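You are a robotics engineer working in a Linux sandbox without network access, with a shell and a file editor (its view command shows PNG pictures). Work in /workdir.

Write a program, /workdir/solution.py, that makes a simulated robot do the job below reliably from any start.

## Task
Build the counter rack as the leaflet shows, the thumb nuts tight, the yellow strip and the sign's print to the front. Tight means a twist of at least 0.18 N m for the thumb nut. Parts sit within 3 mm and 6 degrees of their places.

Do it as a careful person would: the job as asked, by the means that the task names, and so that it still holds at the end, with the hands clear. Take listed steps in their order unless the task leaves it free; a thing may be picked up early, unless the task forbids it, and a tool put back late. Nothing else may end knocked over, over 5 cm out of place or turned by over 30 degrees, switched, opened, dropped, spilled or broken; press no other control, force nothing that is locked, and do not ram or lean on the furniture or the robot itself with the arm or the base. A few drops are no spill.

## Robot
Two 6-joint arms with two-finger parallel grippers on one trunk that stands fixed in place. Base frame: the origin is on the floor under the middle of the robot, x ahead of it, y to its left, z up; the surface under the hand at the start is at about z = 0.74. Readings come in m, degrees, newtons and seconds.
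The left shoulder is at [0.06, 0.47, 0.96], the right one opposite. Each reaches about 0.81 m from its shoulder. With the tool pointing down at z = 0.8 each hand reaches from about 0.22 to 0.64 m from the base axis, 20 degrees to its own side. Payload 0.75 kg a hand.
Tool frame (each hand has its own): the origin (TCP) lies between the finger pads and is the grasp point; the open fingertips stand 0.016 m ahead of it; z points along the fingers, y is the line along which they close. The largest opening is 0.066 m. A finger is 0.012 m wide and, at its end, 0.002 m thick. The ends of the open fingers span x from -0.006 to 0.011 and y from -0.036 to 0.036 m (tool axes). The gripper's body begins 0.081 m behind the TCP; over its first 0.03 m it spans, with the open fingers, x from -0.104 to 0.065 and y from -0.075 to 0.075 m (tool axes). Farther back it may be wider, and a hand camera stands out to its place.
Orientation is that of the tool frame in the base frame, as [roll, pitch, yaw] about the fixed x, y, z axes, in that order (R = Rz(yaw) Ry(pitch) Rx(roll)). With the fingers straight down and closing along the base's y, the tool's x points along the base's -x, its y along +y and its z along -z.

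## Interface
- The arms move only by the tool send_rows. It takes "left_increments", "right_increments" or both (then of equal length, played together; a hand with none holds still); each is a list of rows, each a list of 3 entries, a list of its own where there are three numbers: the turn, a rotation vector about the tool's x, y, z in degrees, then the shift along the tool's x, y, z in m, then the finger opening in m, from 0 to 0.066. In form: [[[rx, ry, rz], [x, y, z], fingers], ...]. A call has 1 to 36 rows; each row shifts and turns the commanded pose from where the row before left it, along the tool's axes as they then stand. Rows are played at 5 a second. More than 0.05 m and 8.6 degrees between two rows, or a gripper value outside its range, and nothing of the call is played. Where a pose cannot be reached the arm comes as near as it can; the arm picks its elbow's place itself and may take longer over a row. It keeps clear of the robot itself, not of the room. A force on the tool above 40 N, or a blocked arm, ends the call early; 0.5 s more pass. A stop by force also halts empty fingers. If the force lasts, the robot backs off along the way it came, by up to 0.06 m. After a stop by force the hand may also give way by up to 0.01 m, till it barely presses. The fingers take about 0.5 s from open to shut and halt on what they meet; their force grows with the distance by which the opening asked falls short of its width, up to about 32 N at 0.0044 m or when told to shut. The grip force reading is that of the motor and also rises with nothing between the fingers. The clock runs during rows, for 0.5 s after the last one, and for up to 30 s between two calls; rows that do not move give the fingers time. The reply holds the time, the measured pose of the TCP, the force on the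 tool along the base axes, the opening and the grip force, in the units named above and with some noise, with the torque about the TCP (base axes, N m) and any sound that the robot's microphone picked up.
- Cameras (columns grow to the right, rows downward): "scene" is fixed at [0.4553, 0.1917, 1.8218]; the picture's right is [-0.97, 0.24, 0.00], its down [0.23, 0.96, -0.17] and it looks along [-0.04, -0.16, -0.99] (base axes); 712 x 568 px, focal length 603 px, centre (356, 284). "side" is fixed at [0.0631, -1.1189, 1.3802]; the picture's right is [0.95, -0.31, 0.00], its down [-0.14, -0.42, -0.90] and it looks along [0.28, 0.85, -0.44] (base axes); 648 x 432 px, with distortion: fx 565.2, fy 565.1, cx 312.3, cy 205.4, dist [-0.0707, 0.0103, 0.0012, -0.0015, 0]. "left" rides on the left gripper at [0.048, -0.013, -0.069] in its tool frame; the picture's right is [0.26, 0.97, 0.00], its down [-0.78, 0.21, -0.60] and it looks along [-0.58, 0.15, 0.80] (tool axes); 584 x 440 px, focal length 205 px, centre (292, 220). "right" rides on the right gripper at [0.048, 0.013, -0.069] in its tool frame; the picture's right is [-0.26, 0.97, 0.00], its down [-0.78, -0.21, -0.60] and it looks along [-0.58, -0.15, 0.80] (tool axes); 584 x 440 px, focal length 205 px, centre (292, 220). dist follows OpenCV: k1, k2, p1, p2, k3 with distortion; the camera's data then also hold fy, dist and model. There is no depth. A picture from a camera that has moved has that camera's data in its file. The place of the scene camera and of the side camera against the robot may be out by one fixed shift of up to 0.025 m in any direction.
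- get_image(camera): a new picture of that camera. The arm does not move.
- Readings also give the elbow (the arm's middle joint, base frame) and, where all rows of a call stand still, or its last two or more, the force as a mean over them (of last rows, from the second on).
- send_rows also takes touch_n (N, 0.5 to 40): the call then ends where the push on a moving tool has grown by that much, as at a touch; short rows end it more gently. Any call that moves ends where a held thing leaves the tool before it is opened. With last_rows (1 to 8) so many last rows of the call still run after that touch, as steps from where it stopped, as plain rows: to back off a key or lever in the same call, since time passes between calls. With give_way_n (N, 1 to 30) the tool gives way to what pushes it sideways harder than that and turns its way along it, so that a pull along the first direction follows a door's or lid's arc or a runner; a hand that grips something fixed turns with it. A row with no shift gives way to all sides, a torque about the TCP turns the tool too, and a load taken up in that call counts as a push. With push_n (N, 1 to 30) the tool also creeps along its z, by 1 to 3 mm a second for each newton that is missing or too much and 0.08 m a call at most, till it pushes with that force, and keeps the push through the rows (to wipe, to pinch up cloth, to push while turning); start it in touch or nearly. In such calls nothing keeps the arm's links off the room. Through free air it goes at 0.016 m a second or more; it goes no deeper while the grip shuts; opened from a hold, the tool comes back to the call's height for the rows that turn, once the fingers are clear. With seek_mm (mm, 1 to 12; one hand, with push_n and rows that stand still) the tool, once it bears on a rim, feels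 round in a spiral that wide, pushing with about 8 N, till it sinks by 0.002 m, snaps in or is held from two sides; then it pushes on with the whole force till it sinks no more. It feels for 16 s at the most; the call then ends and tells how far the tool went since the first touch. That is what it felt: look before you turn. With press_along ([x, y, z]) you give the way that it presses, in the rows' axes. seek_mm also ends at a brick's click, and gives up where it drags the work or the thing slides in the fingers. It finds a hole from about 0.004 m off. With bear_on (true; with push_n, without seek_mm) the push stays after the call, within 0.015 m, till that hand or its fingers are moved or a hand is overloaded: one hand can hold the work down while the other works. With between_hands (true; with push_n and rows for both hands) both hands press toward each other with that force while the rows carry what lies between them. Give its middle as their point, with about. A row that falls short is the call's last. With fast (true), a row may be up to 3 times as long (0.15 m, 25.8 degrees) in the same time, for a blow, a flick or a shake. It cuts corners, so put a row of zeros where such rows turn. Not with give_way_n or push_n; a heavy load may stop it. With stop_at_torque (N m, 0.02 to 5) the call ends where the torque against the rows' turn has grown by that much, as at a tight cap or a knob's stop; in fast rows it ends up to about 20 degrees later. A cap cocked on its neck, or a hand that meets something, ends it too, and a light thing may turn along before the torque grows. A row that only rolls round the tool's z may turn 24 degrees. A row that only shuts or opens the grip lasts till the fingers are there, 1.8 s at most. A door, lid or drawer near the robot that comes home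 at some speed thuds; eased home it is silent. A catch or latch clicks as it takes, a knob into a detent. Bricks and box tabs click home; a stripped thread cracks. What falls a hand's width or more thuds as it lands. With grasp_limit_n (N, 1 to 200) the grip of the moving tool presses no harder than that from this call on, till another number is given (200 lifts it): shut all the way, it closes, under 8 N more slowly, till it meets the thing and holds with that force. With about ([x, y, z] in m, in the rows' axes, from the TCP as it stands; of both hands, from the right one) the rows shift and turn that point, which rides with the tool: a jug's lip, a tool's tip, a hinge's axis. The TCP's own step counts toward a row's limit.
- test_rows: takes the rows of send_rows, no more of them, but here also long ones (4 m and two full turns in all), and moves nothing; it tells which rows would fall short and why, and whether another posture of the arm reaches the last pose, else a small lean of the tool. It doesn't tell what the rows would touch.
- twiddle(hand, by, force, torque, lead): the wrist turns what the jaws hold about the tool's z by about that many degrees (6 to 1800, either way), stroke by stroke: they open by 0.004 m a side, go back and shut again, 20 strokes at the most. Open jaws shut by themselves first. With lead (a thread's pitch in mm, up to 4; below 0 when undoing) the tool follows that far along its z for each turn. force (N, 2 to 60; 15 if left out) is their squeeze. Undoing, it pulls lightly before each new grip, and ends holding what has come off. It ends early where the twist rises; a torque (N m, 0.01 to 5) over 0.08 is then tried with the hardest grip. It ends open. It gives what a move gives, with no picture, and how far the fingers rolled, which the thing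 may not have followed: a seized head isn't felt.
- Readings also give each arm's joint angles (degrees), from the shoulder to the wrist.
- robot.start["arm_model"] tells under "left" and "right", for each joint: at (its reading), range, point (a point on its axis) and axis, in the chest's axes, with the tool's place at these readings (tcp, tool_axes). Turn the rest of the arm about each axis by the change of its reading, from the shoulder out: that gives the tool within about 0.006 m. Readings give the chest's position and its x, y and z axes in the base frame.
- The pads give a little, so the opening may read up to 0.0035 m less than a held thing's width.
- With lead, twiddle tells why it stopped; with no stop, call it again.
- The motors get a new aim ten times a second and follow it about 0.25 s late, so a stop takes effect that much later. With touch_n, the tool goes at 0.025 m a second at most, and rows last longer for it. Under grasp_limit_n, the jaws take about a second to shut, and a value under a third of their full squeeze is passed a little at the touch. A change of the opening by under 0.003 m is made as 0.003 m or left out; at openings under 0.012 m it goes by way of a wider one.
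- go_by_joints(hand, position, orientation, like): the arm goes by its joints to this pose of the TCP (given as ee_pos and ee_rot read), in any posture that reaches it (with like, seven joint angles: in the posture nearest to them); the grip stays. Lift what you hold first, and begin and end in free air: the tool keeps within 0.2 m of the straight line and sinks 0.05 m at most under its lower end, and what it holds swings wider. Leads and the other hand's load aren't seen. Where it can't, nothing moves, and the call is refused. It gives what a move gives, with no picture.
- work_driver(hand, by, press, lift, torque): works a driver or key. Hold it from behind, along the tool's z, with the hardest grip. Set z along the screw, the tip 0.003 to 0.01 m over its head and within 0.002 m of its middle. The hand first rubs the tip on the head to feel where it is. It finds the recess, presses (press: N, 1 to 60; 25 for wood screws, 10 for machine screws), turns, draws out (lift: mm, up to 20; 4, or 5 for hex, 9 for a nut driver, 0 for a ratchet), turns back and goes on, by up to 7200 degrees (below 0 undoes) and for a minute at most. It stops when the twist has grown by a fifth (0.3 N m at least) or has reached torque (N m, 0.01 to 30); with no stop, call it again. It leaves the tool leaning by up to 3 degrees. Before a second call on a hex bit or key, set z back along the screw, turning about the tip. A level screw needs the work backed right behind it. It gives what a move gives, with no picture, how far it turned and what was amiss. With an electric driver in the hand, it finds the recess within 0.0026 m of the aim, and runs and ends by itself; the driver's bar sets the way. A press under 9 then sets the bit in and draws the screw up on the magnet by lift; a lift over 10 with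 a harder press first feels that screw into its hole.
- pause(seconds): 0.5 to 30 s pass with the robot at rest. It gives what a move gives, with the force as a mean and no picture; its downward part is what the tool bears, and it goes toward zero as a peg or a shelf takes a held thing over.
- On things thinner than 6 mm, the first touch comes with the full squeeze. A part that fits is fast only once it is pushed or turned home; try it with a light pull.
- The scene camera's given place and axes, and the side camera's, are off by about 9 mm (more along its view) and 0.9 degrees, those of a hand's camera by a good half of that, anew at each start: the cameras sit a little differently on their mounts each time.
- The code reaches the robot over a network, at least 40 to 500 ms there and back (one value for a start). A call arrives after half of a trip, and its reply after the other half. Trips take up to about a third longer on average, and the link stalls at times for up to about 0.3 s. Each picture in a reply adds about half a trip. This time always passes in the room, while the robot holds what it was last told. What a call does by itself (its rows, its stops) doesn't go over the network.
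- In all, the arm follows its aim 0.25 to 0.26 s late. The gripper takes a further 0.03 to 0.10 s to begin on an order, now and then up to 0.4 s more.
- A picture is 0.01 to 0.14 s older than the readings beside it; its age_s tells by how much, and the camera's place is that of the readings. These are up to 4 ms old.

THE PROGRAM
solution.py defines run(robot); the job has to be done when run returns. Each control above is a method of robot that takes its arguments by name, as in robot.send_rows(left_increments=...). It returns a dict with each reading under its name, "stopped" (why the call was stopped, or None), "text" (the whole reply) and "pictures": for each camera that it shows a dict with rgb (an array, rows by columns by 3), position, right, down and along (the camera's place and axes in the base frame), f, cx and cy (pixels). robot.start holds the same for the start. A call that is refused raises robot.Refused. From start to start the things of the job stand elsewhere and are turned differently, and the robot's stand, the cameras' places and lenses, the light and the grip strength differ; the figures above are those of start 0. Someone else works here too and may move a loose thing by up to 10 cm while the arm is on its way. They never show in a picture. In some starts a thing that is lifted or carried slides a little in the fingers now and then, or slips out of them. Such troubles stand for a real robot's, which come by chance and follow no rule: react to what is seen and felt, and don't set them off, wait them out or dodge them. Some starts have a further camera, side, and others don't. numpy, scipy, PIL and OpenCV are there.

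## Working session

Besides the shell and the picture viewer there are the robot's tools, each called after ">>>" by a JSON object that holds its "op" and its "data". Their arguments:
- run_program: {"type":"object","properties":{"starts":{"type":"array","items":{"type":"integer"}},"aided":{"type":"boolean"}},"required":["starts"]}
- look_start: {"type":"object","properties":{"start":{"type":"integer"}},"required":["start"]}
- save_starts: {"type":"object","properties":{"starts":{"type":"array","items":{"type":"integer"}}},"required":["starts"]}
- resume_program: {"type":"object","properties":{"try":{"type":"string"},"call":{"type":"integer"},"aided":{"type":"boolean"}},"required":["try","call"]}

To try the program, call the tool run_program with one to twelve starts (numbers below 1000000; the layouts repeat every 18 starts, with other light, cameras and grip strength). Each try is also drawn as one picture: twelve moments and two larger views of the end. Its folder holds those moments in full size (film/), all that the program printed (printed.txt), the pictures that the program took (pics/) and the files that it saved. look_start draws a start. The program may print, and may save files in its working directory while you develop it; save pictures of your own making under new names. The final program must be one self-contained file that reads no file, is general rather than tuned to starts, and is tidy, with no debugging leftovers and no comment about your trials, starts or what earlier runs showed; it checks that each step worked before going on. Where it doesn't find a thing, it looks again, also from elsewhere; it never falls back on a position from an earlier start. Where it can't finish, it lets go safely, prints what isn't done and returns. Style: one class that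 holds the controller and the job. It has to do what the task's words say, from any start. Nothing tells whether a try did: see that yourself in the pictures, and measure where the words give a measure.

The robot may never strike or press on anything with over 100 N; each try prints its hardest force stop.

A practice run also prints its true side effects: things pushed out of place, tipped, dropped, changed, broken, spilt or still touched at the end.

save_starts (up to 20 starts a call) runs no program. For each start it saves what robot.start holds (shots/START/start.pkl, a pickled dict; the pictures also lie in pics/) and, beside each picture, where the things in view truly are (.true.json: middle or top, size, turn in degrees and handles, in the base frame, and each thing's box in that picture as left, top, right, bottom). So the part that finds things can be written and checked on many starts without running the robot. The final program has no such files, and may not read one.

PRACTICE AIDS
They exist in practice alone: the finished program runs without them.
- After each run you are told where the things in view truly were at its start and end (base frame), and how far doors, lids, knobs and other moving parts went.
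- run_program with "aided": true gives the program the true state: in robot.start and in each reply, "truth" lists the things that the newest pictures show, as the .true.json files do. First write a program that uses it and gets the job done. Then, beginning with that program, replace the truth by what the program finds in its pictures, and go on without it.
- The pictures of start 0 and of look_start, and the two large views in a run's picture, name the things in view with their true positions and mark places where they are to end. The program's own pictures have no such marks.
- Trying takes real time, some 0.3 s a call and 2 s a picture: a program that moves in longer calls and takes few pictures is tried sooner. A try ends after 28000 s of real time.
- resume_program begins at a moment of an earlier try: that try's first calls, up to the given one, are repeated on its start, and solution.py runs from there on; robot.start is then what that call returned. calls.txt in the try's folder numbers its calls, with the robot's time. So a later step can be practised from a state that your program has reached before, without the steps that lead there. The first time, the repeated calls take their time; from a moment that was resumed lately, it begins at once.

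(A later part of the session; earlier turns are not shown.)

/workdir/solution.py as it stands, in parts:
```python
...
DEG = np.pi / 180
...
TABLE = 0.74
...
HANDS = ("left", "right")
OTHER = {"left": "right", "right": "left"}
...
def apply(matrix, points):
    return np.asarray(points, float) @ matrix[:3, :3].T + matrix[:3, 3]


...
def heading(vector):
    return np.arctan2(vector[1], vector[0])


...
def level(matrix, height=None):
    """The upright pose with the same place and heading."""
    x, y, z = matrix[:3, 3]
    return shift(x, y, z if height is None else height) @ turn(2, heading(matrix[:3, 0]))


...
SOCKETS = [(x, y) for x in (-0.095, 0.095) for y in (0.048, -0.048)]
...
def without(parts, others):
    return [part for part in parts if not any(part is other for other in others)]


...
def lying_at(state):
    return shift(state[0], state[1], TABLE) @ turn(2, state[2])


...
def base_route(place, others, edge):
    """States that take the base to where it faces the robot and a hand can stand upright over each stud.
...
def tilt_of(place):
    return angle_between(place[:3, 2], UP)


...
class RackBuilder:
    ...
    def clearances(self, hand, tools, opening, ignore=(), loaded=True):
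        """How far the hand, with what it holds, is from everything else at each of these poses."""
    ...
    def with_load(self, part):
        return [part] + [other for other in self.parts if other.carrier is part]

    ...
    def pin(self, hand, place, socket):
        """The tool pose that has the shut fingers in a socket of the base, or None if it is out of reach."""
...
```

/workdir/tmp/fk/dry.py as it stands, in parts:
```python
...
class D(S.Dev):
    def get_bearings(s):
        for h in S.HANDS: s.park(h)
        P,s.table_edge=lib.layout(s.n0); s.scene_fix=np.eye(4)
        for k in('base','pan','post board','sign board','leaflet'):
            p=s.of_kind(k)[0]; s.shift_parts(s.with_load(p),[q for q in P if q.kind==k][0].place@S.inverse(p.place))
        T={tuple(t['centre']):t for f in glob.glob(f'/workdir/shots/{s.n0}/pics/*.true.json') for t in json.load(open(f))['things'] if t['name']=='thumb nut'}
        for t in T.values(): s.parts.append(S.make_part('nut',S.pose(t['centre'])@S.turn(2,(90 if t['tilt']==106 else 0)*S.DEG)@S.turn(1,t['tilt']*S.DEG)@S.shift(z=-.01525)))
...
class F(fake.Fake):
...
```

```bash
cd /workdir; cat src/p8_job.py src/p9_tail.py; cat src/hook.py
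```

```text
    # ---------------------------------------------------------------- placing the base

    def pin(self, hand, place, socket):
        """The tool pose that has the shut fingers in a socket of the base, or None if it is out of reach."""
        spot = apply(place, (*socket, SOCKET_TOP - MM))
        for tilt in (6, 10, 14, 18, 22):
            tool = pointing(hand, spot, np.pi, tilt * DEG) @ pose(-PINCH)
            if reachable(hand, shift(z=0.015) @ tool, REACH - 0.008):
                return tool
        return None

    def choose_pins(self, places):
        """A socket for each hand, so that they can take the base through as many of these places as may be."""
        tools, best = {}, (1, None)
        for hand in HANDS:
            for socket in SOCKETS:
                path = list(takewhile(lambda tool: tool is not None, (self.pin(hand, p, socket) for p in places)))
                gaps = self.clearances(hand, path, 0, [self.base, OTHER[hand]]) if path else []
                tools[hand, socket] = path[:int(np.cumprod(np.greater(gaps, 0.008)).sum())]
        for pair in permutations(SOCKETS, 2):
            if pair[0][0] != pair[1][0]:
                apart = [left[1, 3] > right[1, 3] + 0.06
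                         and distances(apply(left, BODY_POINTS), moved(right, HAND_SOLIDS)).min() > 0.022
                         for left, right in zip(*(tools[key] for key in zip(HANDS, pair)))]
                count = int(np.cumprod(apart).sum())
                if count > best[0]:
                    best = count, pair
        if best[1] is None:
            raise RuntimeError("the hands can't get at the base")
        return best

    def slide_base(self, route):
        """Slides the base along a route, as far as one setting of the shut fingers in two sockets allows."""
        places = [level(self.base.place, TABLE)] + [lying_at(state) for state in route]
        count, sockets = self.choose_pins(places)
        paths = {}
        for hand, socket in zip(HANDS, sockets):
            tool = self.pin(hand, self.base.place, socket)
            self.travel(hand, self.raised(hand, tool, tool[2, 3] + 0.06), 0)
            if not self.sight([self.base], self.look(hand), 7, 3).seen:
                raise RuntimeError("the base isn't where it was")
            tool = self.pin(hand, self.base.place, socket)
            self.move(hand, shift(z=0.016) @ tool)
            self.settle(hand, shift(z=0.016) @ tool, across=1.5 * MM, angle=2 * DEG)
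            self.move(hand, tool, 0.04)
            error = pose(tool[:3, 3] - self.pin(hand, places[0], socket)[:3, 3])
            paths[hand] = [backward(hand, error @ self.pin(hand, place, socket)) for place in places[:count]]
        self.follow(paths, 0.05, rest=2)
        for _ in range(2):
            for hand, arm in self.arms.items():
                arm.bias = arm.bias + 0.8 * (arm.goal - self.joints(hand))
            self.play({hand: [self.aim_for(hand, arm.goal)] for hand, arm in self.arms.items()}, rest=2)
        self.shift_parts(self.with_load(self.base), places[count - 1] @ inverse(self.base.place))
        for hand in HANDS:
            self.arms[hand].bias = np.zeros(6)
            self.relax(hand)
        for hand in HANDS:
            self.rise(hand, 0.05)
            self.move(hand, self.raised(hand, shift(-0.02, 0.1 * SIDE[hand]) @ self.planned(hand), 0.93), 0.2, rest=0)
        return route[count - 1:]

    def place_base(self):
        """Slides and turns the base until it faces the robot with all its studs in reach."""
        for _ in range(3):
            self.examine(self.base)
            route = base_route(self.base.place, without(self.parts, self.with_load(self.base)), self.table_edge)
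            if not route:
                return
            while route:
                route = self.slide_base(route)
            self.base.examined = False
        if abs(wrap(heading(self.base.place[:3, 0]) - FACING)) > 20 * DEG:
            raise RuntimeError("the base doesn't come to face the front")

    # ---------------------------------------------------------------- fitting the parts

    def holder(self, kind):
        return next((hand for hand, arm in self.arms.items() if arm.held and arm.held.kind == kind), None)

    def mount(self, part, rack, local):
        """Takes a part to its seat on the rack, lets go of it and checks that it stands there."""
        style, hand = STYLES[part.kind], self.holder(part.kind)
        if hand is None:
            self.examine(part.carrier or part)
            if part is self.sign:
                self.examine(part)
            choice = self.choose_grip(HANDS, part, [rack[0].place @ local], style.entry + 0.012)
            if choice is None:
                raise RuntimeError("there is no grip for the %s" % part.kind)
            self.pick(part, choice)
            hand = choice.hand
        arm = self.arms[hand]
        seat = self.stance(hand, rack[0].place @ local @ style.spins, inverse(arm.hold), style.opening,
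                           style.entry + 0.006, [part])[1]
        if seat is None:
            raise RuntimeError("the %s can't be brought to its place as it is held" % part.kind)
        local = inverse(rack[0].place) @ seat
        self.watcher = OTHER[hand]
        self.post_watcher(hand, rack, seat)
        self.insert(hand, rack, local)
        self.let_go(hand)
        part.carrier = self.base
        if self.watched is None:
            self.watcher, self.watched = hand, rack[0].place
        twist = self.watch(rack, part, spread(part.place, part.place, (0.8, 0.8, 1), (1.5, 1.5, 0.5)))
        if twist is None:
            raise RuntimeError("the %s isn't seen in its place" % part.kind)
        part.place = part.place @ from_twist(twist)
        _, above, tilt = self.miss(part, rack[0].place @ local)
        if above > 3 * MM or tilt > 3.5 * DEG:
            raise RuntimeError("the %s doesn't stand straight in its place" % part.kind)
        part.fitted = True

    def loose(self, kind):
        """The parts of a kind that aren't fitted yet: first one that is held, then from left to right."""
        return sorted((part for part in self.of_kind(kind) if not part.fitted),
                      key=lambda part: (all(arm.held is not part for arm in self.arms.values()),
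                                        part.carrier is not self.base, -part.place[1, 3]))

    def fit_guard(self):
        self.mount(self.guard, [self.base], shift(0, PEGS[0][1], SEAT))

    def fit_post(self, socket):
        self.mount(self.loose("post")[0], [self.base], shift(*socket, SEAT))

    def fit_pan(self):
        posts = self.of_kind("post")
        studs = np.array([apply(inverse(self.base.place) @ post.place, (0, 0, POST_TOP)) for post in posts])
        self.mount(self.pan, [self.base] + posts, shift(*studs[:, :2].mean(0), SEAT + POST_SHOULDER))

    def fit_sign(self):
        self.mount(self.sign, [self.pan], shift(0, SLOT_Y, PAN_FLOOR))

    # ---------------------------------------------------------------- the thumb nuts

    def stud_seats(self, hand, socket):
        """Poses of a nut that has just slipped onto a stud, tilted as little as the hand's reach demands."""
        foot = apply(self.pan.place, (*socket, POST_TOP - POST_SHOULDER - STYLES["nut"].entry))
        for tilt in range(0, 10, 2):
            seat = pointing(hand, foot, 0, tilt * DEG) @ turn(0, np.pi)
            if reachable(hand, shift(z=0.012) @ seat @ turn(2, np.pi) @ NUT_GRIP, REACH - 0.003):
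                return seat
        raise RuntimeError("a stud is out of reach")

    def fetch_nut(self, hand, seat):
        """Gets an upright nut into a hand, from above; rights it or hands it on by way of a free spot if need be."""
        for _ in range(5):
            holder = self.holder("nut")
            if holder is None:
                if not self.loose("nut"):
                    raise RuntimeError("no nut is found")
                nut = min(self.loose("nut"), key=lambda part: norm(part.place[:3, 3] - seat[:3, 3]))
                self.examine_nut(nut)
                choice = self.choose_grip([hand], nut, [seat], 0.01, [(0, NUT_GRIP)])
                if choice:
                    return self.pick(nut, choice)
                spots = self.free_spots(nut, 0.045)
                near = [pose(spot) for spot in spots if reachable(hand, pointing(hand, spot + 0.06 * UP, np.pi))]
                choice = (self.choose_grip(HANDS, nut, sorted(near, key=lambda p: -p[2, 3])[:12], 0.02)
                          or self.choose_grip(HANDS, nut, [lying for spot in spots for lying in resting_poses(
                              spot, NUT_RADIUS, NUT_HEIGHT)[2:]], 0.02))
                if choice is None:
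                    raise RuntimeError("there is no grip for a nut")
                self.pick(nut, choice)
                self.set_down(choice.hand, choice.seat)
            elif holder == hand and tilt_of(inverse(self.arms[hand].hold @ NUT_GRIP)) < 5 * DEG:
                return None
            else:
                self.put_aside(holder)
        raise RuntimeError("the nut doesn't come to stand upright")

    def put_aside(self, hand):
        """Sets the held part down on a free spot of the table."""
        arm = self.arms[hand]
        spots = self.free_spots(arm.held, 0.03 + norm(arm.held.points[:, :2]).max())
        seats = np.array([pose(spot) @ spin for spot in spots for spin in ROUND[::2]])
        seat = self.stance(hand, seats, inverse(arm.hold), STYLES[arm.held.kind].opening, 0.02, [arm.held])[1]
        if seat is None:
            raise RuntimeError("there is no room to put the %s down" % arm.held.kind)
        self.set_down(hand, seat)

    def regrip(self, hand, tool):
        """Lets go of the nut on its stud, rolls the wrist back, grips again and presses down lightly."""
        arm, goal = self.arms[hand], backward(hand, tool)
        arm.goal, arm.way = np.r_[goal[:5], arm.goal[5]], np.zeros(6)
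        rows = self.rows_along({hand: [self.aim_for(hand, arm.goal)]})[hand] + self.rows_still(hand, 1)
        rows += self.rows_still(hand, 1, STYLES["nut"].opening)
        rows += self.rows_roll(hand, -STROKE / 2 - arm.goal[5], 23.5 * DEG) + self.rows_still(hand, 1)
        rows += self.rows_still(hand, 2, 0)
        rows += self.rows_along({hand: [self.pressing_aim(hand, -4 * UP)]})[hand] + self.rows_still(hand, 1)
        self.send({hand: rows})
        if not 0.021 < self.opening(hand) < 0.03:
            raise RuntimeError("the nut has come off its stud")

    def twist(self, hand):
        return abs(self.reading[hand + "_wrist_torque"] @ self.tool(hand)[:3, 2])

    def tighten(self, hand, seat):
        """Runs the nut down its stud stroke by stroke and tightens it; gives the twist that was reached."""
        run = POST_TOP - POST_SHOULDER - PAN_FLOOR - STYLES["nut"].entry
        for stroke in range(14):
            tool = shift(z=-min(run, PITCH * stroke * STROKE / (2 * np.pi))) @ seat @ NUT_GRIP
            self.regrip(hand, tool)
            if not self.send({hand: self.rows_roll(hand, STROKE, 12 * DEG)}, stop_at_torque=0.1):
                break
        else:
            raise RuntimeError("the nut turns without drawing tight")
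        self.regrip(hand, shift(z=-run) @ seat @ NUT_GRIP)
        most = 0
        for _ in range(30):
            self.send({hand: self.rows_roll(hand, (3 if most > 0.2 else 6) * DEG, 3.1 * DEG) + self.rows_still(hand, 1)})
            most = max(most, self.twist(hand))
            if most > TIGHT:
                break
        return most

    def fit_nut(self, hand, socket):
        arm, self.watched = self.arms[hand], None
        self.fetch_nut(hand, self.stud_seats(hand, socket))
        nut = arm.held
        seat = self.stance(hand, self.stud_seats(hand, socket) @ ROUND, inverse(arm.hold), STYLES["nut"].opening,
                           0.008, [nut])[1]
        if seat is None:
            raise RuntimeError("the nut can't be brought to its stud as it is held")
        local = inverse(self.pan.place) @ seat
        self.make_room(hand, seat[:3, 3])
        self.insert(hand, [self.pan], local)
        nut.place, nut.carrier, arm.held = self.tool(hand) @ arm.hold, self.base, None
        twist = self.tighten(hand, pose(nut.place[:3, 3], seat[:3, :3]))
        self.relax(hand)
        self.set_grip(hand, STYLES["nut"].opening)
        self.rise(hand, 0.05)
        nut.place, nut.fitted = self.pan.place @ shift(*socket, PAN_FLOOR), True
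        view = self.look(hand)
        self.sight([self.pan], view, 2, 1)
        found = self.find([nut], view, 1.5, 0)
        print("nut tightened to %.2f N m" % twist)

    # ---------------------------------------------------------------- the job

    def recover(self):
        """Draws both hands up from whatever they are at, and looks at the table anew."""
        for hand, arm in self.arms.items():
            self.relax(hand)
            if arm.held is None and self.tool(hand)[2, 3] < 0.95:
                self.set_grip(hand, min(OPEN, self.opening(hand) + 0.012) if self.opening(hand) > 0.002 else 0)
            if self.tool(hand)[2, 3] < 1:
                self.rise(hand, 0.05)
        if self.scene_fix is not None:
            self.survey()

    def attempt(self, name, step):
        """Does a step, with a fresh look at the table after each fault; tells whether it worked."""
        for tries in range(5):
            try:
                if tries:
                    self.recover()
                step()
                return True
            except (RuntimeError, self.robot.Refused) as fault:
                print("%s: %s" % (name, fault))
        return False

    def steps(self):
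        return ([("finding the parts", self.get_bearings), ("the base", self.place_base), ("the guard", self.fit_guard)]
                + [("post %d" % (k + 1), partial(self.fit_post, socket)) for k, socket in enumerate(SOCKETS)]
                + [("the top pan", self.fit_pan)]
                + [("nut %d" % (k + 1), partial(self.fit_nut, *stud)) for k, stud in enumerate(zip(STUD_HANDS, SOCKETS))]
                + [("the sign", self.fit_sign)])

    def withdraw(self):
        for hand, arm in self.arms.items():
            if arm.held:
                self.put_aside(hand)
            self.park(hand)

    def build(self):
        undone = list(dropwhile(lambda step: self.attempt(*step), self.steps()))
        self.attempt("clearing the hands", self.withdraw)
        print("Not done: " + ", ".join(name for name, _ in undone) if undone else "The rack is built.")


def run(robot):
    RackBuilder(robot).build()

import pickle, time, os, traceback
np.set_printoptions(precision=4, suppress=True, linewidth=170)
NAMES={'rack base':'base','top pan':'pan','rack post':'post','thumb nut':'nut','wire guard':'guard','price sign':'sign','post board':'post board','sign board':'sign board'}
def tw(M): t=to_twist(M); return np.r_[t[:3]*1e3,t[3:]/DEG].round(1)
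class Spy:
    def __init__(s,robot): s.r=robot; s.start=robot.start; s.Refused=robot.Refused; s.n=0; s.calls=[]; s.truth=robot.start.get('truth'); s.t=0
    def __getattr__(s,name):
        def call(**kw):
            s.n+=1
            try: r=getattr(s.r,name)(**kw)
            except s.Refused as e:
                s.log('REFUSED',name,e); raise
            if r.get('truth'): s.truth=r['truth']
            s.t=r.get('t',s.t)
            s.calls.append((s.n,name,kw,{k:v for k,v in r.items() if k not in('pictures',)}))
            if r.get('stopped'): s.log('STOP',name,r['stopped'][:150])
            ex=[k for k in r if not k.startswith(('left_','right_','chest')) and k not in('t','stopped','text','pictures','truth','taken') and 'allow' not in k and not k.startswith('stop')]
            if ex: s.log('EXTRA',name,str({k:r[k] for k in ex})[:300])
            return r
        return call
    def log(s,*a):
        with open('log.txt','a') as f: print('[%d]'%s.n,*a,file=f)
DEV=[None]; _locate=locate; _joined=joined
def joined(parts):
    o=_joined(parts)
    if len(parts)>1: o.__name__=parts[0].kind.replace(' ','')+'+'
    return o
def locate(views,outline,place,basis,solids=()):
    f=_locate(views,outline,place,basis,solids); s=DEV[0]; name=outline.__name__.replace('_outline','')
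    if not s.quiet:
        s.log('  fit',views[0].__dict__.get('hand'),name,f.count,round(f.share,2),'strain',round(f.strain,1),tw(inverse(place)@f.place),'sd',(norm(f.doubt[:3])*1e3).round(1))
        for v in views: s.draw(v,[(outline,f.place)],name,solids)
    return f
def quietly(name):
    def call(s,*a):
        q,s.quiet=s.quiet,True
        try: return getattr(RackBuilder,name)(s,*a)
        finally: s.quiet=q
    return call
class Dev(RackBuilder):
    def __init__(s,robot):
        super().__init__(Spy(robot)); s.views=[]; s.quiet=False; s.log=s.robot.log; DEV[0]=s
    calibrate=quietly('calibrate'); spot_flat=quietly('spot_flat')
    def look(s,hand):
        v=super().look(hand)
        s.views.append(dict(n=s.robot.n,hand=hand,camera=v.camera,tool=v.tool,joints=v.joints,opening=v.opening,focal=v.focal,centre=v.centre,doubt=1.5,
            parts=[(p.kind,p.place.copy()) for p in s.parts],hold={h:(a.held.kind,a.hold.copy()) if a.held else None for h,a in s.arms.items()},tools={h:s.tool(h) for h in HANDS},truth=s.robot.truth))
        v.n=s.robot.n
        return v
    def settle(s,hand,goal,point=PINCH,**kw):
        n=s.robot.n; e0=apply(s.tool(hand),point)-apply(goal,point); ok=super().settle(hand,goal,point,**kw)
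        s.log('settle',hand,ok,s.robot.n-n,(e0*1e3).round(1),'->',((apply(s.tool(hand),point)-apply(goal,point))*1e3).round(1),tw(s.tool(hand)@inverse(goal))[3:]); return ok
    def survey(s):
        try: super().survey()
        finally: s.log('SURVEY edge',s.table_edge,'leaflet',s.leaflet.place[:2,3],[(p.kind,s.err(p)) for p in s.parts if p.kind in FLAT or p.kind=='nut'])
    def err(s,p):
        c=apply(p.place,(p.points.min(0)+p.points.max(0))/2); T=s.true(p.kind,c)
        if not T: return c.round(3).tolist()
        return ((c-T[0][0])*1e3).round().astype(int).tolist()+([round(wrap(heading(p.place[:3,0])-T[0][1]*DEG)/DEG)] if p.kind not in('nut','post') else [])
    def examine_nut(s,nut):
        if nut.examined: return
        try: quietly('examine_nut')(s,nut)
        finally: s.log('nut examined',nut.examined,s.err(nut),'tilt',round(tilt_of(nut.place)/DEG),s.true('nut',nut.place[:3,3]))
    def pick(s,part,c):
        t=part.place@c.take@c.grip; u=c.seat@c.grip
        s.log('PICK',part.kind,c.hand,'cost %.1f'%c.cost,'lean',round(180-tilt_of(t)/DEG),round(180-tilt_of(u)/DEG),(backward(c.hand,t)/DEG).round(),(backward(c.hand,u)/DEG).round(),'to',c.seat[:3,3])
        super().pick(part,c); s.log('  held',tw(s.arms[c.hand].hold@c.grip),'open',s.opening(c.hand),s.true(part.kind,part.place[:3,3]))
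    def post_watcher(s,hand,rack,seat):
        super().post_watcher(hand,rack,seat); t=s.tool(OTHER[hand]); s.log('WATCHER',s.watched is not None,apply(t,LENS)-seat[:3,3],round(180-tilt_of(t)/DEG))
    def miss(s,part,seat):
        m=super().miss(part,seat); s.log('miss',part.kind,tw(inverse(seat)@part.place),'TRUE',s.true_rel(part)); return m
    def true_rel(s,part):
        ref='pan' if part.kind in('nut','sign') else 'base'; B=s.true(ref); T=s.true(part.kind,part.place[:3,3])
        if not(B and T): return None
        M=shift(*B[0][0][:2],TABLE)@turn(2,B[0][1]*DEG)
        return (apply(inverse(M),T[0][0])*1e3).round(1),'tilt',T[0][2],'yaw',round(wrap((T[0][1]-B[0][1])*DEG)/DEG),T[0][3]
    def slide_base(s,route):
        r=super().slide_base(route); s.log('SLID',len(route),len(r),s.base.place[:2,3],round(heading(s.base.place[:3,0])/DEG)); return r
    def regrip(s,hand,tool):
        s.state(hand,'  turned'); super().regrip(hand,tool)
    def twist(s,hand):
        t=super().twist(hand); s.log('  twist %.2f'%t,round(s.read_joints(hand)[5]/DEG,1)); return t
    def attempt(s,name,step):
        if s.only and name not in s.only: return True
        s.log('=====',name,'t',s.robot.t,'cpu',round(time.process_time()))
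        def wrapped():
            try: step()
            except Exception as e: s.log('FAULT',e,[f.name for f in traceback.extract_tb(e.__traceback__)][1:]); raise
        ok=super().attempt(name,wrapped); s.checkpoint(name.replace(' ','')); s.dump(); return ok
    def recover(s):
        s.faults+=1
        if s.faults>s.max_faults: raise KeyboardInterrupt
        super().recover()
    only=None; faults=0; max_faults=5
    def draw(s,view,items,name,solids=()):
        im=cv2.resize((255*(view.rgb[...,::-1]/255.)**.7).astype(np.uint8),None,fx=2,fy=2,interpolation=cv2.INTER_CUBIC)
        for outline,place in items:
            _,px,_=edges_in(view,outline,place,solids)
            for u in px[in_sight(view,px)]: cv2.circle(im,tuple((((u+.5)*2-.5)*16).round().astype(int)),14,(0,255,0),-1,cv2.LINE_AA,4)
        cv2.imwrite('v%03d_%s.jpg'%(getattr(view,'n',0),name.replace(' ','')),im,[1,80])
    def true(s,kind,near=None):
        T=[t for t in s.robot.truth or [] if NAMES.get(t['name'])==kind]
        if near is not None: T=sorted(T,key=lambda t:norm(np.array(t['centre'][:2])-near[:2]))[:1]
        return [(t['centre'],t.get('yaw'),t.get('tilt'),t.get('foot_top_z')) for t in T]
    def state(s,hand,note=''):
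        r=s.reading; s.log(note,hand,'tcp',s.tool(hand)[:3,3],'F',r.get(hand+'_mean force',r[hand+'_wrist_force']),'T',r[hand+'_wrist_torque'],'open',r[hand+'_opening'],r[hand+'_gripper_force'],'lag',((s.arms[hand].aim-s.read_joints(hand))/DEG).round(1))
    def checkpoint(s,name):
        st={k:v for k,v in s.__dict__.items() if k not in('robot','reading','views','log','only','faults','max_faults')}
        parts=s.parts+[a.held for a in s.arms.values() if a.held]
        for p in parts: p.outline=None
        pickle.dump(st,open('ck_%s.pkl'%name,'wb'))
        for p in parts: p.outline=KINDS[p.kind][0]
        s.log('CHECKPOINT',name)
    def restore(s,path):
        s.__dict__.update(pickle.load(open(path,'rb')))
        for p in s.parts:
            q=make_part(p.kind,p.place); p.outline,p.solids,p.points=q.outline,q.solids,q.points
    def dump(s):
        pickle.dump(s.views,open('views.pkl','wb')); pickle.dump(s.robot.calls,open('calls.pkl','wb'))
def run(robot):
    d=Dev(robot); t=time.time()
    try: experiment(d)
    except (Exception,KeyboardInterrupt):
        print(traceback.format_exc()[-600:])
    finally: d.dump(); print('real',round(time.time()-t),'cpu',round(time.process_time()),'calls',d.robot.n)
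```

```bash
cd /workdir; cat tmp/fk/dry.py; cat src/fake.py; cat src/lib.py; cat tmp/ed.py
```

```text
# logic-only dry run: perfect motion and an oracle for vision
import sys,time,os,glob,json; sys.path[:0]=['/workdir','/workdir/src']
import numpy as np, solution as S, fake, lib
from types import SimpleNamespace as NS
S.lag=lambda q,w:np.zeros(6); S.Dev.draw=lambda *a:None; S.Dev.dump=lambda s:None; S.Dev.checkpoint=lambda s,n:None
def loc(v,o,p,b,so=()):
    flip=o.__name__[:3] in('bas','pan','sig') and getattr(loc,'last',None) is not None and loc.v is v[0] and loc.o==o.__name__ and (loc.last[:3,0]@p[:3,0])<0
    loc.last,loc.v,loc.o=p,v[0],o.__name__
    return NS(place=p,share=1,count=100,merit=100-flip,strain=0,doubt=S.spread(p,p,.2,.1),information=np.eye(6))
S.locate=loc
class D(S.Dev):
    def get_bearings(s):
        for h in S.HANDS: s.park(h)
        P,s.table_edge=lib.layout(s.n0); s.scene_fix=np.eye(4)
        for k in('base','pan','post board','sign board','leaflet'):
            p=s.of_kind(k)[0]; s.shift_parts(s.with_load(p),[q for q in P if q.kind==k][0].place@S.inverse(p.place))
        T={tuple(t['centre']):t for f in glob.glob(f'/workdir/shots/{s.n0}/pics/*.true.json') for t in json.load(open(f))['things'] if t['name']=='thumb nut'}
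        for t in T.values(): s.parts.append(S.make_part('nut',S.pose(t['centre'])@S.turn(2,(90 if t['tilt']==106 else 0)*S.DEG)@S.turn(1,t['tilt']*S.DEG)@S.shift(z=-.01525)))
    def examine_nut(s,nut):
        if not nut.examined: s.close_look(nut,.15,8); s.close_look(nut,.15,40,50); nut.examined=True
    def opening(s,h): return .026 if s.arms[h].grip==0 and s.pan.fitted else s.arms[h].grip
    def twist(s,h): return .35
    def survey(s): pass
    max_faults=0
class F(fake.Fake):
    k=0
    def send_rows(s,**kw):
        r=super().send_rows(**kw)
        if 'stop_at_torque' in kw:
            s.k+=1
            if s.k%8==0: r['stopped']='torque'
        s.t=getattr(s,'t',0)+.9+.2*len(kw.get('left_increments') or kw['right_increments']); r['t']=round(s.t); return r
for n in map(int,sys.argv[1:]):
    os.makedirs(str(n),exist_ok=True); os.chdir(str(n)); open('log.txt','w').close()
    d=D(F(n)); d.n0=n; t=time.process_time(); print('== layout',n)
    try: d.build()
    except KeyboardInterrupt: pass
    print('calls',d.robot.n,'t',d.robot.t,'cpu',round(time.process_time()-t)); os.chdir('..')
# crude offline stand-in for the robot: perfect motion, canned pictures (syntax checks only)
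import numpy as np,pickle,json
from scipy.spatial.transform import Rotation as R
class Fake:
    Refused=ValueError
    def __init__(s,n=16):
        s.start=pickle.load(open(f'/workdir/shots/{n}/start.pkl','rb')); s.start['truth']=json.load(open(f'/workdir/shots/{n}/pics/000_scene.true.json'))['things']
        s.r={k:v for k,v in s.start.items() if k not in('pictures','arm_model')}; s.r['stopped']=None
    def send_rows(s,**kw):
        for h in('left','right'):
            p=np.array(s.r[h+'_ee_pos']); Q=R.from_euler('xyz',s.r[h+'_ee_rot'],degrees=True)
            for a,b,g in kw.get(h+'_increments',[]):
                assert (np.linalg.norm(a)<8.6 or (a[:2]==[0,0] and b==[0,0,0] and abs(a[2])<=24)) and np.linalg.norm(b)<.05
                p=p+Q.apply(b); Q=Q*R.from_rotvec(a,degrees=True); s.r[h+'_opening']=g
            s.r[h+'_ee_pos']=list(p); s.r[h+'_ee_rot']=list(Q.as_euler('xyz',degrees=True))
        return dict(s.r)
    def go_by_joints(s,hand,position,orientation): s.r[hand+'_ee_pos']=position; s.r[hand+'_ee_rot']=orientation; return dict(s.r)
    def get_image(s,camera):
        p=dict(s.start['pictures'][camera]); home=getattr(s,'home',s.start)
        if camera in('left','right'):
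            f=lambda r:(np.array(r[camera+'_ee_pos']),R.from_euler('xyz',r[camera+'_ee_rot'],degrees=True))
            (a,A),(b,B)=f(home),f(s.r); D=B*A.inv()
            p['position']=b+D.apply(np.array(p['position'])-a)
            for k in('right','down','along'): p[k]=D.apply(np.array(p[k]))
        return dict(pictures={camera:p},truth=s.start['truth'])
    def pause(s,seconds): return dict(s.r)
    def twiddle(s,**kw): return dict(s.r,text='')
    def resume(s,run):
        C=pickle.load(open(f'/workdir/runs/{run}/calls.pkl','rb')); r=[c[3] for c in C if c[1]=='send_rows'][-1]
        s.r.update({k:v for k,v in r.items() if k.startswith(('left_','right_'))}); s.home=dict(s.start); s.start=dict(s.start,**s.r)
import glob,pickle,json,time,sys
for _f in sorted(glob.glob('/workdir/src/p[0-4]*_*.py')): exec(open(_f).read())
np.set_printoptions(precision=4, suppress=True, linewidth=170)
def read_pose(r,h): return pose(r[h+'_ee_pos'],Rotation.from_euler('xyz',r[h+'_ee_rot'],degrees=True).as_matrix())
def tw(M): t=to_twist(M); return np.r_[t[:3]*1e3,t[3:]/DEG].round(2)
def draw(view,items,sc=2,box=None,gamma=1,solids=()):
    im=(255*(view.rgb[...,::-1]/255.)**gamma).astype(np.uint8)
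    im=cv2.resize(im,None,fx=sc,fy=sc,interpolation=cv2.INTER_CUBIC)
    for k,(outline,place) in enumerate(items):
        s,px,n=edges_in(view,outline,place,solids); ok=in_sight(view,px)
        col=[(0,255,0),(255,0,255),(0,255,255),(255,255,0)][k%4]
        for u in px[ok]: cv2.circle(im,tuple((((u+.5)*sc-.5)*16).round().astype(int)),14,col,-1,cv2.LINE_AA,4)
    if box is not None: im=im[max(0,int(box[1]*sc)):int(box[3]*sc),max(0,int(box[0]*sc)):int(box[2]*sc)]
    return im
def sheet(ims,cols,out='/workdir/tmp/a.png'):
    h=max(i.shape[0] for i in ims); w=max(i.shape[1] for i in ims)
    ims=[cv2.copyMakeBorder(i,0,h-i.shape[0],0,w-i.shape[1],0) for i in ims]
    while len(ims)%cols: ims.append(np.zeros_like(ims[0]))
    cv2.imwrite(out,np.vstack([np.hstack(ims[i:i+cols]) for i in range(0,len(ims),cols)]))
def shape_fit(obs,make,par,free,widths=(4,3,3,2,2,1.5,1.5,1.5),prior=0.004):
    """obs: list of dict(view,key,extra); poses: shared by key -> (place,basis). make(par,extra)->outline"""
    obs,poses=obs; par=dict(par); keys=list(poses); st={k:np.zeros(poses[k][1].shape[1]) for k in keys}
    off={};n=len(free)
    for k in keys: off[k]=n; n+=len(st[k])
    p0=dict(par)
    for w in widths:
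        H=np.eye(n); g=np.zeros(n); H[:len(free),:len(free)]/=prior**2; g[:len(free)]=[(p0[f]-par[f])/prior**2 for f in free]
        for k in keys: g[off[k]:off[k]+len(st[k])]=-st[k]
        stats=[]
        for o in obs:
            v=o['view']; place,B=poses[o['key']]; cur=place@from_twist(B@st[o['key']]); eye=apply(inverse(cur),v.camera[:3,3])
            S,vis=make(par,o.get('extra'),eye)
            s,px,nn=edges_in(v,lambda e:S,cur); ok=in_sight(v,px)&vis
            if not ok.any(): stats.append((0,0)); continue
            d,stg=find_edges(v,px[ok],nn[ok],s[ok,9:],w); J=[]
            f=lambda M,S_:((project(v,apply(M,S_[ok,:3]))-px[ok])*nn[ok]).sum(1)
            for fr in free:
                p2=dict(par); p2[fr]+=1e-6; J.append(f(cur,make(p2,o.get('extra'),eye)[0])/1e-6)
            for c in B.T: J.append(f(cur@from_twist(c*1e-4),S)/1e-4)
            J=np.array(J).T; ns=max(.35,w/4); W=np.clip(stg/.06,0,1)**2/(ns*(1+(d/ns)**2))**2
            ix=np.r_[np.arange(len(free)),off[o['key']]+np.arange(B.shape[1])].astype(int)
            H[np.ix_(ix,ix)]+=J.T@(J*W[:,None]); g[ix]+=J.T@(W*d); stats.append((int(ok.sum()),int(((abs(d)<.8)&(stg>.025)).sum())))
        x=np.linalg.solve(H,g)
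        for i,fr in enumerate(free): par[fr]+=x[i]
        for k in keys: st[k]+=x[off[k]:off[k]+len(st[k])]
    sd=np.sqrt(np.diag(np.linalg.inv(H)))
    print(' '.join('%s=%.2f(%.2f)'%(f,par[f]*1e3,sd[i]*1e3) for i,f in enumerate(free)))
    return par,{k:poses[k][0]@from_twist(poses[k][1]@st[k]) for k in keys},stats
def trace(run,hand,a,b):
    C=pickle.load(open(f'/workdir/runs/{run}/calls.pkl','rb')); cmd=None; out=[]
    for n,name,kw,r in C:
        if name=='go_by_joints' and kw['hand']==hand: cmd=pose(kw['position'],Rotation.from_euler('xyz',kw['orientation'],degrees=True).as_matrix())
        if name=='send_rows' and hand+'_increments' in kw and cmd is not None:
            for w,t,g in kw[hand+'_increments']: cmd=cmd@from_twist(np.r_[t,np.array(w)*DEG])
        if name!='get_image' and a<=n<=b: out.append((n,backward(hand,cmd)/DEG,backward(hand,read_pose(r,hand))/DEG,r))
    return out
def load_views(run,mask=True):
    V=pickle.load(open(f'/workdir/runs/{run}/views.pkl','rb'))
    files=sorted(f for f in glob.glob(f'/workdir/runs/{run}/pics/*.png') if ('_left' in f or '_right' in f) and '/000_' not in f)
    files=files[len(files)-len(V):] if len(files)>=len(V) else files
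    out=[]
    for d,f in zip(V,files):
        assert d['hand'] in f,(d['hand'],f)
        rgb=cv2.imread(f)[...,::-1]
        v=make_view(dict(rgb=rgb,f=d['focal'],cx=d['centre'][0]+.5,cy=d['centre'][1]+.5),d['camera'])
        v.__dict__.update({k:d[k] for k in d if k not in('camera','focal','centre')}); v.file=f
        if mask: mask_fingers(v,v.tool,v.opening)
        out.append(v)
    return out
NAMES={'rack base':'base','top pan':'pan','rack post':'post','thumb nut':'nut','wire guard':'guard','price sign':'sign'}
def layout(n):
    T={}
    for f in glob.glob(f'/workdir/shots/{n}/pics/*.true.json'):
        for t in json.load(open(f))['things']: T[(t['name'],tuple(t['centre']))]=t
    P=[]
    for t in T.values():
        k=NAMES.get(t['name'])
        if k: P.append(make_part(k,shift(t['centre'][0],t['centre'][1],t['centre'][2]-t['size'][2]/2 if k in('post','nut','guard','sign') else TABLE)@turn(2,t.get('yaw',0)*DEG)))
    of=lambda k:[p for p in P if p.kind==k]
    Q=sorted(of('post'),key=lambda p:-p.place[1,3]); c=np.mean([p.place[:3,3] for p in Q],0)
    P.append(make_part('post board',shift(c[0],c[1],TABLE)@turn(2,heading(Q[-1].place[:3,3]-Q[0].place[:3,3]))@shift(y=-.045)))
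    P.append(make_part('sign board',of('guard')[0].place@shift(0,.025,-.01)))
    x0=round((c[0]-.045-.038)/.05)*.05+.038; edge=x0-.208
    P.append(make_part('leaflet',shift(edge+.42,c[1]+.285,TABLE)@turn(2,-np.pi/2)))
    return P,edge
import os
def sub(f,a,b,n=1):
    f=os.path.join('/workdir/src',f); s=open(f).read(); assert a in s,(f,a); open(f,'w').write(s.replace(a,b,n))
def between(f,a,b,new):
    f=os.path.join('/workdir/src',f); s=open(f).read(); i=s.index(a); j=s.index(b,i) if b else len(s); open(f,'w').write(s[:i]+new+s[j:])
```

View /workdir/start0/pics/000_scene.png

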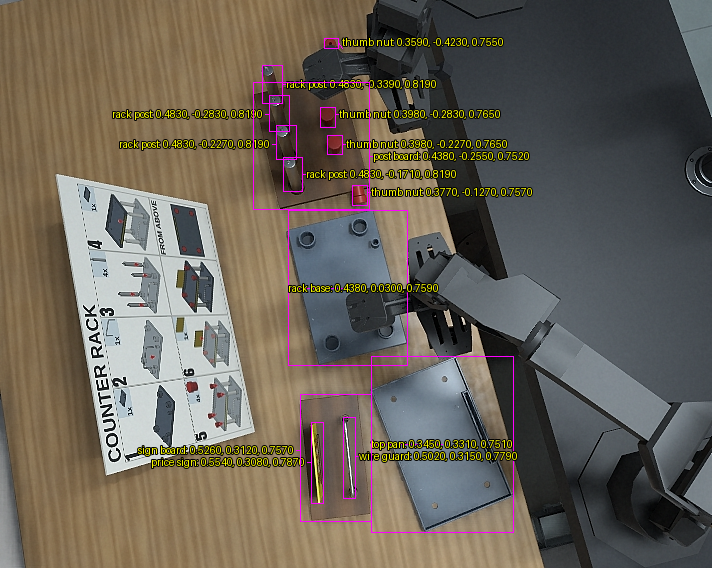

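```bash
cd /workdir/tmp/fk; cat > t.py <<'E'
import sys; sys.argv=sys.argv[:1]
exec(open('dry.py').read())
from solution import *
for n in (0,7,9,10,13,14,2,8,5,11):
    os.chdir(str(n)); d=D(F(n)); d.n0=n; d.get_bearings()
    route=base_route(d.base.place, without(d.parts,d.with_load(d.base)), d.table_edge)
    places=[level(d.base.place,TABLE)]+[lying_at(s) for s in route]
    print('L',n,'edge',round(d.table_edge,3),d.base.place[:2,3],round(heading(d.base.place[:3,0])/DEG),'->',route[-1][:2],round(route[-1][2]/DEG),len(places))
    for h in HANDS:
        for s in SOCKETS:
            T=[d.pin(h,p,s) for p in places]
            print('  ',h,s,apply(places[0],(*s,0))[:2],' '.join('--' if t is None else '%d/%d'%(round(180-tilt_of(t)/DEG),1e3*d.clearances(h,[t],0,[d.base,OTHER[h]])[0]) for t in T[::max(1,len(T)//8)]))
    os.chdir('..')
E
python3 t.py
```

```text
L 0 edge 0.23 [0.438 0.03 ] -90 -> [ 0.409 -0.009] -86 8
   left (-0.095, 0.048) [0.486 0.125] 6/28 6/28 6/28 6/28 6/28 6/28 6/28 6/28
   left (-0.095, -0.048) [0.39  0.125] 6/28 6/28 6/28 6/28 6/28 6/28 6/28 6/28
   left (0.095, 0.048) [ 0.486 -0.065] -- -- -- -- -- -- -- --
   left (0.095, -0.048) [ 0.39  -0.065] 14/28 18/27 18/22 18/14 18/10 22/12 22/7 22/4
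   right (-0.095, 0.048) [0.486 0.125] -- -- -- -- -- -- -- --
   right (-0.095, -0.048) [0.39  0.125] -- -- 22/27 22/27 18/28 14/28 14/28 14/28
   right (0.095, 0.048) [ 0.486 -0.065] 6/11 6/1 6/-3 6/-7 6/-3 6/-4 6/-7 6/-2
   right (0.095, -0.048) [ 0.39  -0.065] 6/11 6/2 6/-3 6/1 6/10 6/12 6/7 6/0
L 7 edge 0.28 [0.488 0.08 ] -90 -> [0.361 0.054] -90 13
   left (-0.095, 0.048) [0.536 0.175] 6/28 6/28 6/28 6/28 6/28 6/28 6/28 6/28 6/28 6/28 6/28 6/28 6/28
   left (-0.095, -0.048) [0.44  0.175] 6/28 6/28 6/28 6/28 6/28 6/28 6/28 6/28 6/28 6/28 6/28 6/28 6/28
   left (0.095, 0.048) [ 0.536 -0.015] -- -- -- -- 22/27 22/27 18/27 18/27 18/27 14/23 14/22 14/22 14/22
   left (0.095, -0.048) [ 0.44  -0.015] 10/28 10/28 10/27 6/19 6/24 6/28 6/28 6/28 6/28 6/28 6/28 6/28 6/28
   right (-0.095, 0.048) [0.536 0.175] -- -- -- -- -- -- -- -- -- -- -- -- --
   right (-0.095, -0.048) [0.44  0.175] -- -- -- -- -- -- -- -- -- -- -- -- --
   right (0.095, 0.048) [ 0.536 -0.015] 22/-8 22/-6 18/-9 14/-7 14/-5 10/-6 6/0 6/-6 6/-6 6/-6 6/-11 6/-11 6/-3
   right (0.095, -0.048) [ 0.44  -0.015] 6/7 6/7 6/3 6/6 6/14 6/24 6/28 6/28 6/28 6/28 6/28 6/28 6/28
L 9 edge 0.23 [0.438 0.13 ] -90 -> [0.318 0.11 ] -94 13
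   left (-0.095, 0.048) [0.486 0.225] 6/28 6/28 6/28 6/28 6/28 6/28 6/28 6/28 6/28 6/28 6/28 6/28 6/28
   left (-0.095, -0.048) [0.39  0.225] 6/28 6/28 6/28 6/28 6/28 6/28 6/28 6/28 6/28 6/28 6/28 6/28 6/28
   left (0.095, 0.048) [0.486 0.035] 10/28 10/28 6/25 6/23 6/22 6/20 6/19 6/18 6/16 6/16 6/13 6/11 6/13
   left (0.095, -0.048) [0.39  0.035] 6/28 6/27 6/27 6/28 6/28 6/28 6/28 6/28 6/28 6/28 6/28 6/28 6/28
   right (-0.095, 0.048) [0.486 0.225] -- -- -- -- -- -- -- -- -- -- -- -- --
   right (-0.095, -0.048) [0.39  0.225] -- -- -- -- -- -- -- -- -- -- -- -- --
   right (0.095, 0.048) [0.486 0.035] -- 22/-6 18/-5 18/-5 14/-5 14/-4 10/-2 10/0 6/0 6/1 6/-2 6/-2 6/4
   right (0.095, -0.048) [0.39  0.035] 10/7 6/10 6/10 6/15 6/22 6/28 6/28 6/28 6/28 6/28 6/28 6/28 6/28
L 10 edge 0.33 [0.538 0.08 ] -90 -> [0.404 0.047] -90 14
   left (-0.095, 0.048) [0.586 0.175] 10/28 6/28 6/28 6/28 6/28 6/28 6/28 6/28 6/28 6/28 6/28 6/28 6/28 6/28
   left (-0.095, -0.048) [0.49  0.175] 6/28 6/28 6/28 6/28 6/28 6/28 6/28 6/28 6/28 6/28 6/28 6/28 6/28 6/28
   left (0.095, 0.048) [ 0.586 -0.015] -- -- -- -- -- -- -- -- -- 22/27 22/27 22/27 22/27 22/27
   left (0.095, -0.048) [ 0.49  -0.015] 22/27 18/27 18/27 14/28 14/28 14/28 10/28 10/28 10/28 6/28 6/28 6/28 6/28 6/28
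   right (-0.095, 0.048) [0.586 0.175] -- -- -- -- -- -- -- -- -- -- -- -- -- --
   right (-0.095, -0.048) [0.49  0.175] -- -- -- -- -- -- -- -- -- -- -- -- -- --
   right (0.095, 0.048) [ 0.586 -0.015] -- -- -- -- 22/-9 22/-5 18/-9 14/-9 14/-8 10/-9 6/-3 6/-3 6/6 6/17
   right (0.095, -0.048) [ 0.49  -0.015] 14/1 10/5 10/10 6/17 6/26 6/28 6/28 6/28 6/28 6/28 6/28 6/28 6/28 6/28
L 13 edge 0.33 [0.538 0.08 ] -90 -> [0.404 0.047] -90 14
   left (-0.095, 0.048) [0.586 0.175] 10/28 6/28 6/28 6/28 6/28 6/28 6/28 6/28 6/28 6/28 6/28 6/28 6/28 6/28
   left (-0.095, -0.048) [0.49  0.175] 6/28 6/28 6/28 6/28 6/28 6/28 6/28 6/28 6/28 6/28 6/28 6/28 6/28 6/28
   left (0.095, 0.048) [ 0.586 -0.015] -- -- -- -- -- -- -- -- -- 22/27 22/27 22/27 22/27 22/27
   left (0.095, -0.048) [ 0.49  -0.015] 22/27 18/27 18/27 14/28 14/28 14/28 10/28 10/28 10/28 6/28 6/28 6/28 6/28 6/28
   right (-0.095, 0.048) [0.586 0.175] -- -- -- -- -- -- -- -- -- -- -- -- -- --
   right (-0.095, -0.048) [0.49  0.175] -- -- -- -- -- -- -- -- -- -- -- -- -- --
   right (0.095, 0.048) [ 0.586 -0.015] -- -- -- -- 22/-9 22/-5 18/-9 14/-9 14/-8 10/-9 6/-3 6/-3 6/6 6/17
   right (0.095, -0.048) [ 0.49  -0.015] 14/1 10/5 10/10 6/17 6/26 6/28 6/28 6/28 6/28 6/28 6/28 6/28 6/28 6/28
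L 14 edge 0.28 [0.488 0.13 ] -90 -> [0.354 0.096] -90 15
   left (-0.095, 0.048) [0.536 0.225] 6/28 6/28 6/28 6/28 6/28 6/28 6/28 6/28 6/28 6/28 6/28 6/28 6/28 6/28 6/28
   left (-0.095, -0.048) [0.44  0.225] 6/28 6/28 6/28 6/28 6/28 6/28 6/28 6/28 6/28 6/28 6/28 6/28 6/28 6/28 6/28
   left (0.095, 0.048) [0.536 0.035] 18/27 18/27 14/27 14/27 10/24 10/24 6/16 6/16 6/14 6/13 6/13 6/13 6/11 6/12 6/16
   left (0.095, -0.048) [0.44  0.035] 6/26 6/24 6/25 6/28 6/28 6/28 6/28 6/28 6/28 6/28 6/28 6/28 6/28 6/28 6/28
   right (-0.095, 0.048) [0.536 0.225] -- -- -- -- -- -- -- -- -- -- -- -- -- -- --
   right (-0.095, -0.048) [0.44  0.225] -- -- -- -- -- -- -- -- -- -- -- -- -- -- --
   right (0.095, 0.048) [0.536 0.035] -- -- -- -- 22/-9 22/-8 18/-6 18/-8 14/-6 14/-8 10/0 10/0 6/2 6/8 6/16
   right (0.095, -0.048) [0.44  0.035] 18/-4 14/2 10/9 10/18 6/26 6/28 6/28 6/28 6/28 6/28 6/28 6/28 6/28 6/28 6/28
L 2 edge 0.33 [0.468 0.025] 90 -> [0.411 0.005] -90 41
   left (-0.095, 0.048) [ 0.42 -0.07] 22/27 14/28 22/27 -- -- 22/27 10/28 6/28 6/28
   left (-0.095, -0.048) [ 0.516 -0.07 ] -- -- -- 22/27 10/28 6/28 6/28 6/28 6/28
   left (0.095, 0.048) [0.42 0.12] 6/28 6/28 6/28 6/28 6/28 6/28 18/27 -- --
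   left (0.095, -0.048) [0.516 0.12 ] 6/28 6/28 6/28 6/28 6/28 6/28 6/28 6/28 18/28
   right (-0.095, 0.048) [ 0.42 -0.07] 6/28 6/28 6/28 6/26 6/28 22/27 -- -- --
   right (-0.095, -0.048) [ 0.516 -0.07 ] 10/8 6/13 6/27 18/27 -- -- -- -- 18/28
   right (0.095, 0.048) [0.42 0.12] -- 22/27 10/28 6/28 6/28 6/28 6/28 6/28 6/9
   right (0.095, -0.048) [0.516 0.12 ] -- -- -- 22/27 10/28 6/28 6/28 6/28 6/28
L 8 edge 0.33 [0.479 0.029] 100 -> [0.418 0.012] -94 37
   left (-0.095, 0.048) [ 0.4482 -0.0729] -- 18/27 -- -- -- -- 18/27 10/28 6/28 6/28
   left (-0.095, -0.048) [ 0.5428 -0.0562] -- -- -- -- 18/27 6/28 6/28 6/28 6/28 6/28
   left (0.095, 0.048) [0.4152 0.1142] 6/28 6/28 6/28 6/28 6/28 6/28 14/28 22/27 -- --
   left (0.095, -0.048) [0.5098 0.1309] 6/28 6/28 6/28 6/28 6/28 6/28 6/28 6/28 10/28 14/28
   right (-0.095, 0.048) [ 0.4482 -0.0729] 6/23 6/28 6/22 6/16 18/26 -- -- -- -- --
   right (-0.095, -0.048) [ 0.5428 -0.0562] 18/6 10/18 22/27 -- -- -- -- -- -- --
   right (0.095, 0.048) [0.4152 0.1142] -- -- 14/28 6/28 6/28 6/28 6/28 6/28 6/10 6/9
   right (0.095, -0.048) [0.5098 0.1309] -- -- -- -- 18/28 6/28 6/28 6/28 6/28 6/28
L 5 edge 0.28 [0.419 0.039] -113 -> [0.396 0.019] -90 10
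   left (-0.095, 0.048) [0.5003 0.1077] 6/28 6/28 6/28 6/28 6/28 6/28 6/28 6/28 6/28 6/28
   left (-0.095, -0.048) [0.4119 0.1452] 6/28 6/28 6/28 6/28 6/28 6/28 6/28 6/28 6/28 6/28
   left (0.095, 0.048) [ 0.4261 -0.0672] 22/27 22/27 22/27 22/27 22/27 22/27 -- -- -- --
   left (0.095, -0.048) [ 0.3377 -0.0297] 6/28 6/28 6/28 6/28 6/28 6/28 10/28 10/28 10/28 10/28
   right (-0.095, 0.048) [0.5003 0.1077] -- -- -- -- -- -- -- -- -- --
   right (-0.095, -0.048) [0.4119 0.1452] -- -- -- -- -- -- -- -- 22/27 22/27
   right (0.095, 0.048) [ 0.4261 -0.0672] 6/9 6/8 6/9 6/4 6/3 6/6 6/8 6/11 6/6 6/1
   right (0.095, -0.048) [ 0.3377 -0.0297] 6/28 6/28 6/28 6/28 6/28 6/28 6/28 6/28 6/28 6/28
L 11 edge 0.28 [0.427 0.042] -81 -> [0.368 0.061] -94 13
   left (-0.095, 0.048) [0.4595 0.1433] 6/28 6/28 6/28 6/28 6/28 6/28 6/28 6/28 6/28 6/28 6/28 6/28 6/28
   left (-0.095, -0.048) [0.3647 0.1283] 6/28 6/28 6/28 6/28 6/28 6/28 6/28 6/28 6/28 6/28 6/28 6/28 6/28
   left (0.095, 0.048) [ 0.4893 -0.0443] -- -- 22/27 18/27 14/27 14/28 14/28 14/28 14/28 14/28 14/28 10/28 10/28
   left (0.095, -0.048) [ 0.3945 -0.0593] 14/28 10/28 10/28 6/28 6/28 6/28 6/28 6/28 6/28 6/28 6/28 6/28 6/28
   right (-0.095, 0.048) [0.4595 0.1433] -- -- -- -- -- -- -- -- -- -- -- -- --
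   right (-0.095, -0.048) [0.3647 0.1283] -- -- -- -- -- -- -- -- -- -- -- -- --
   right (0.095, 0.048) [ 0.4893 -0.0443] 10/25 10/28 14/27 14/27 18/27 14/28 14/28 10/28 6/28 6/28 6/28 6/28 6/28
   right (0.095, -0.048) [ 0.3945 -0.0593] 6/28 6/28 6/28 6/28 6/28 6/28 6/28 6/28 6/28 6/28 6/28 6/28 6/28
```

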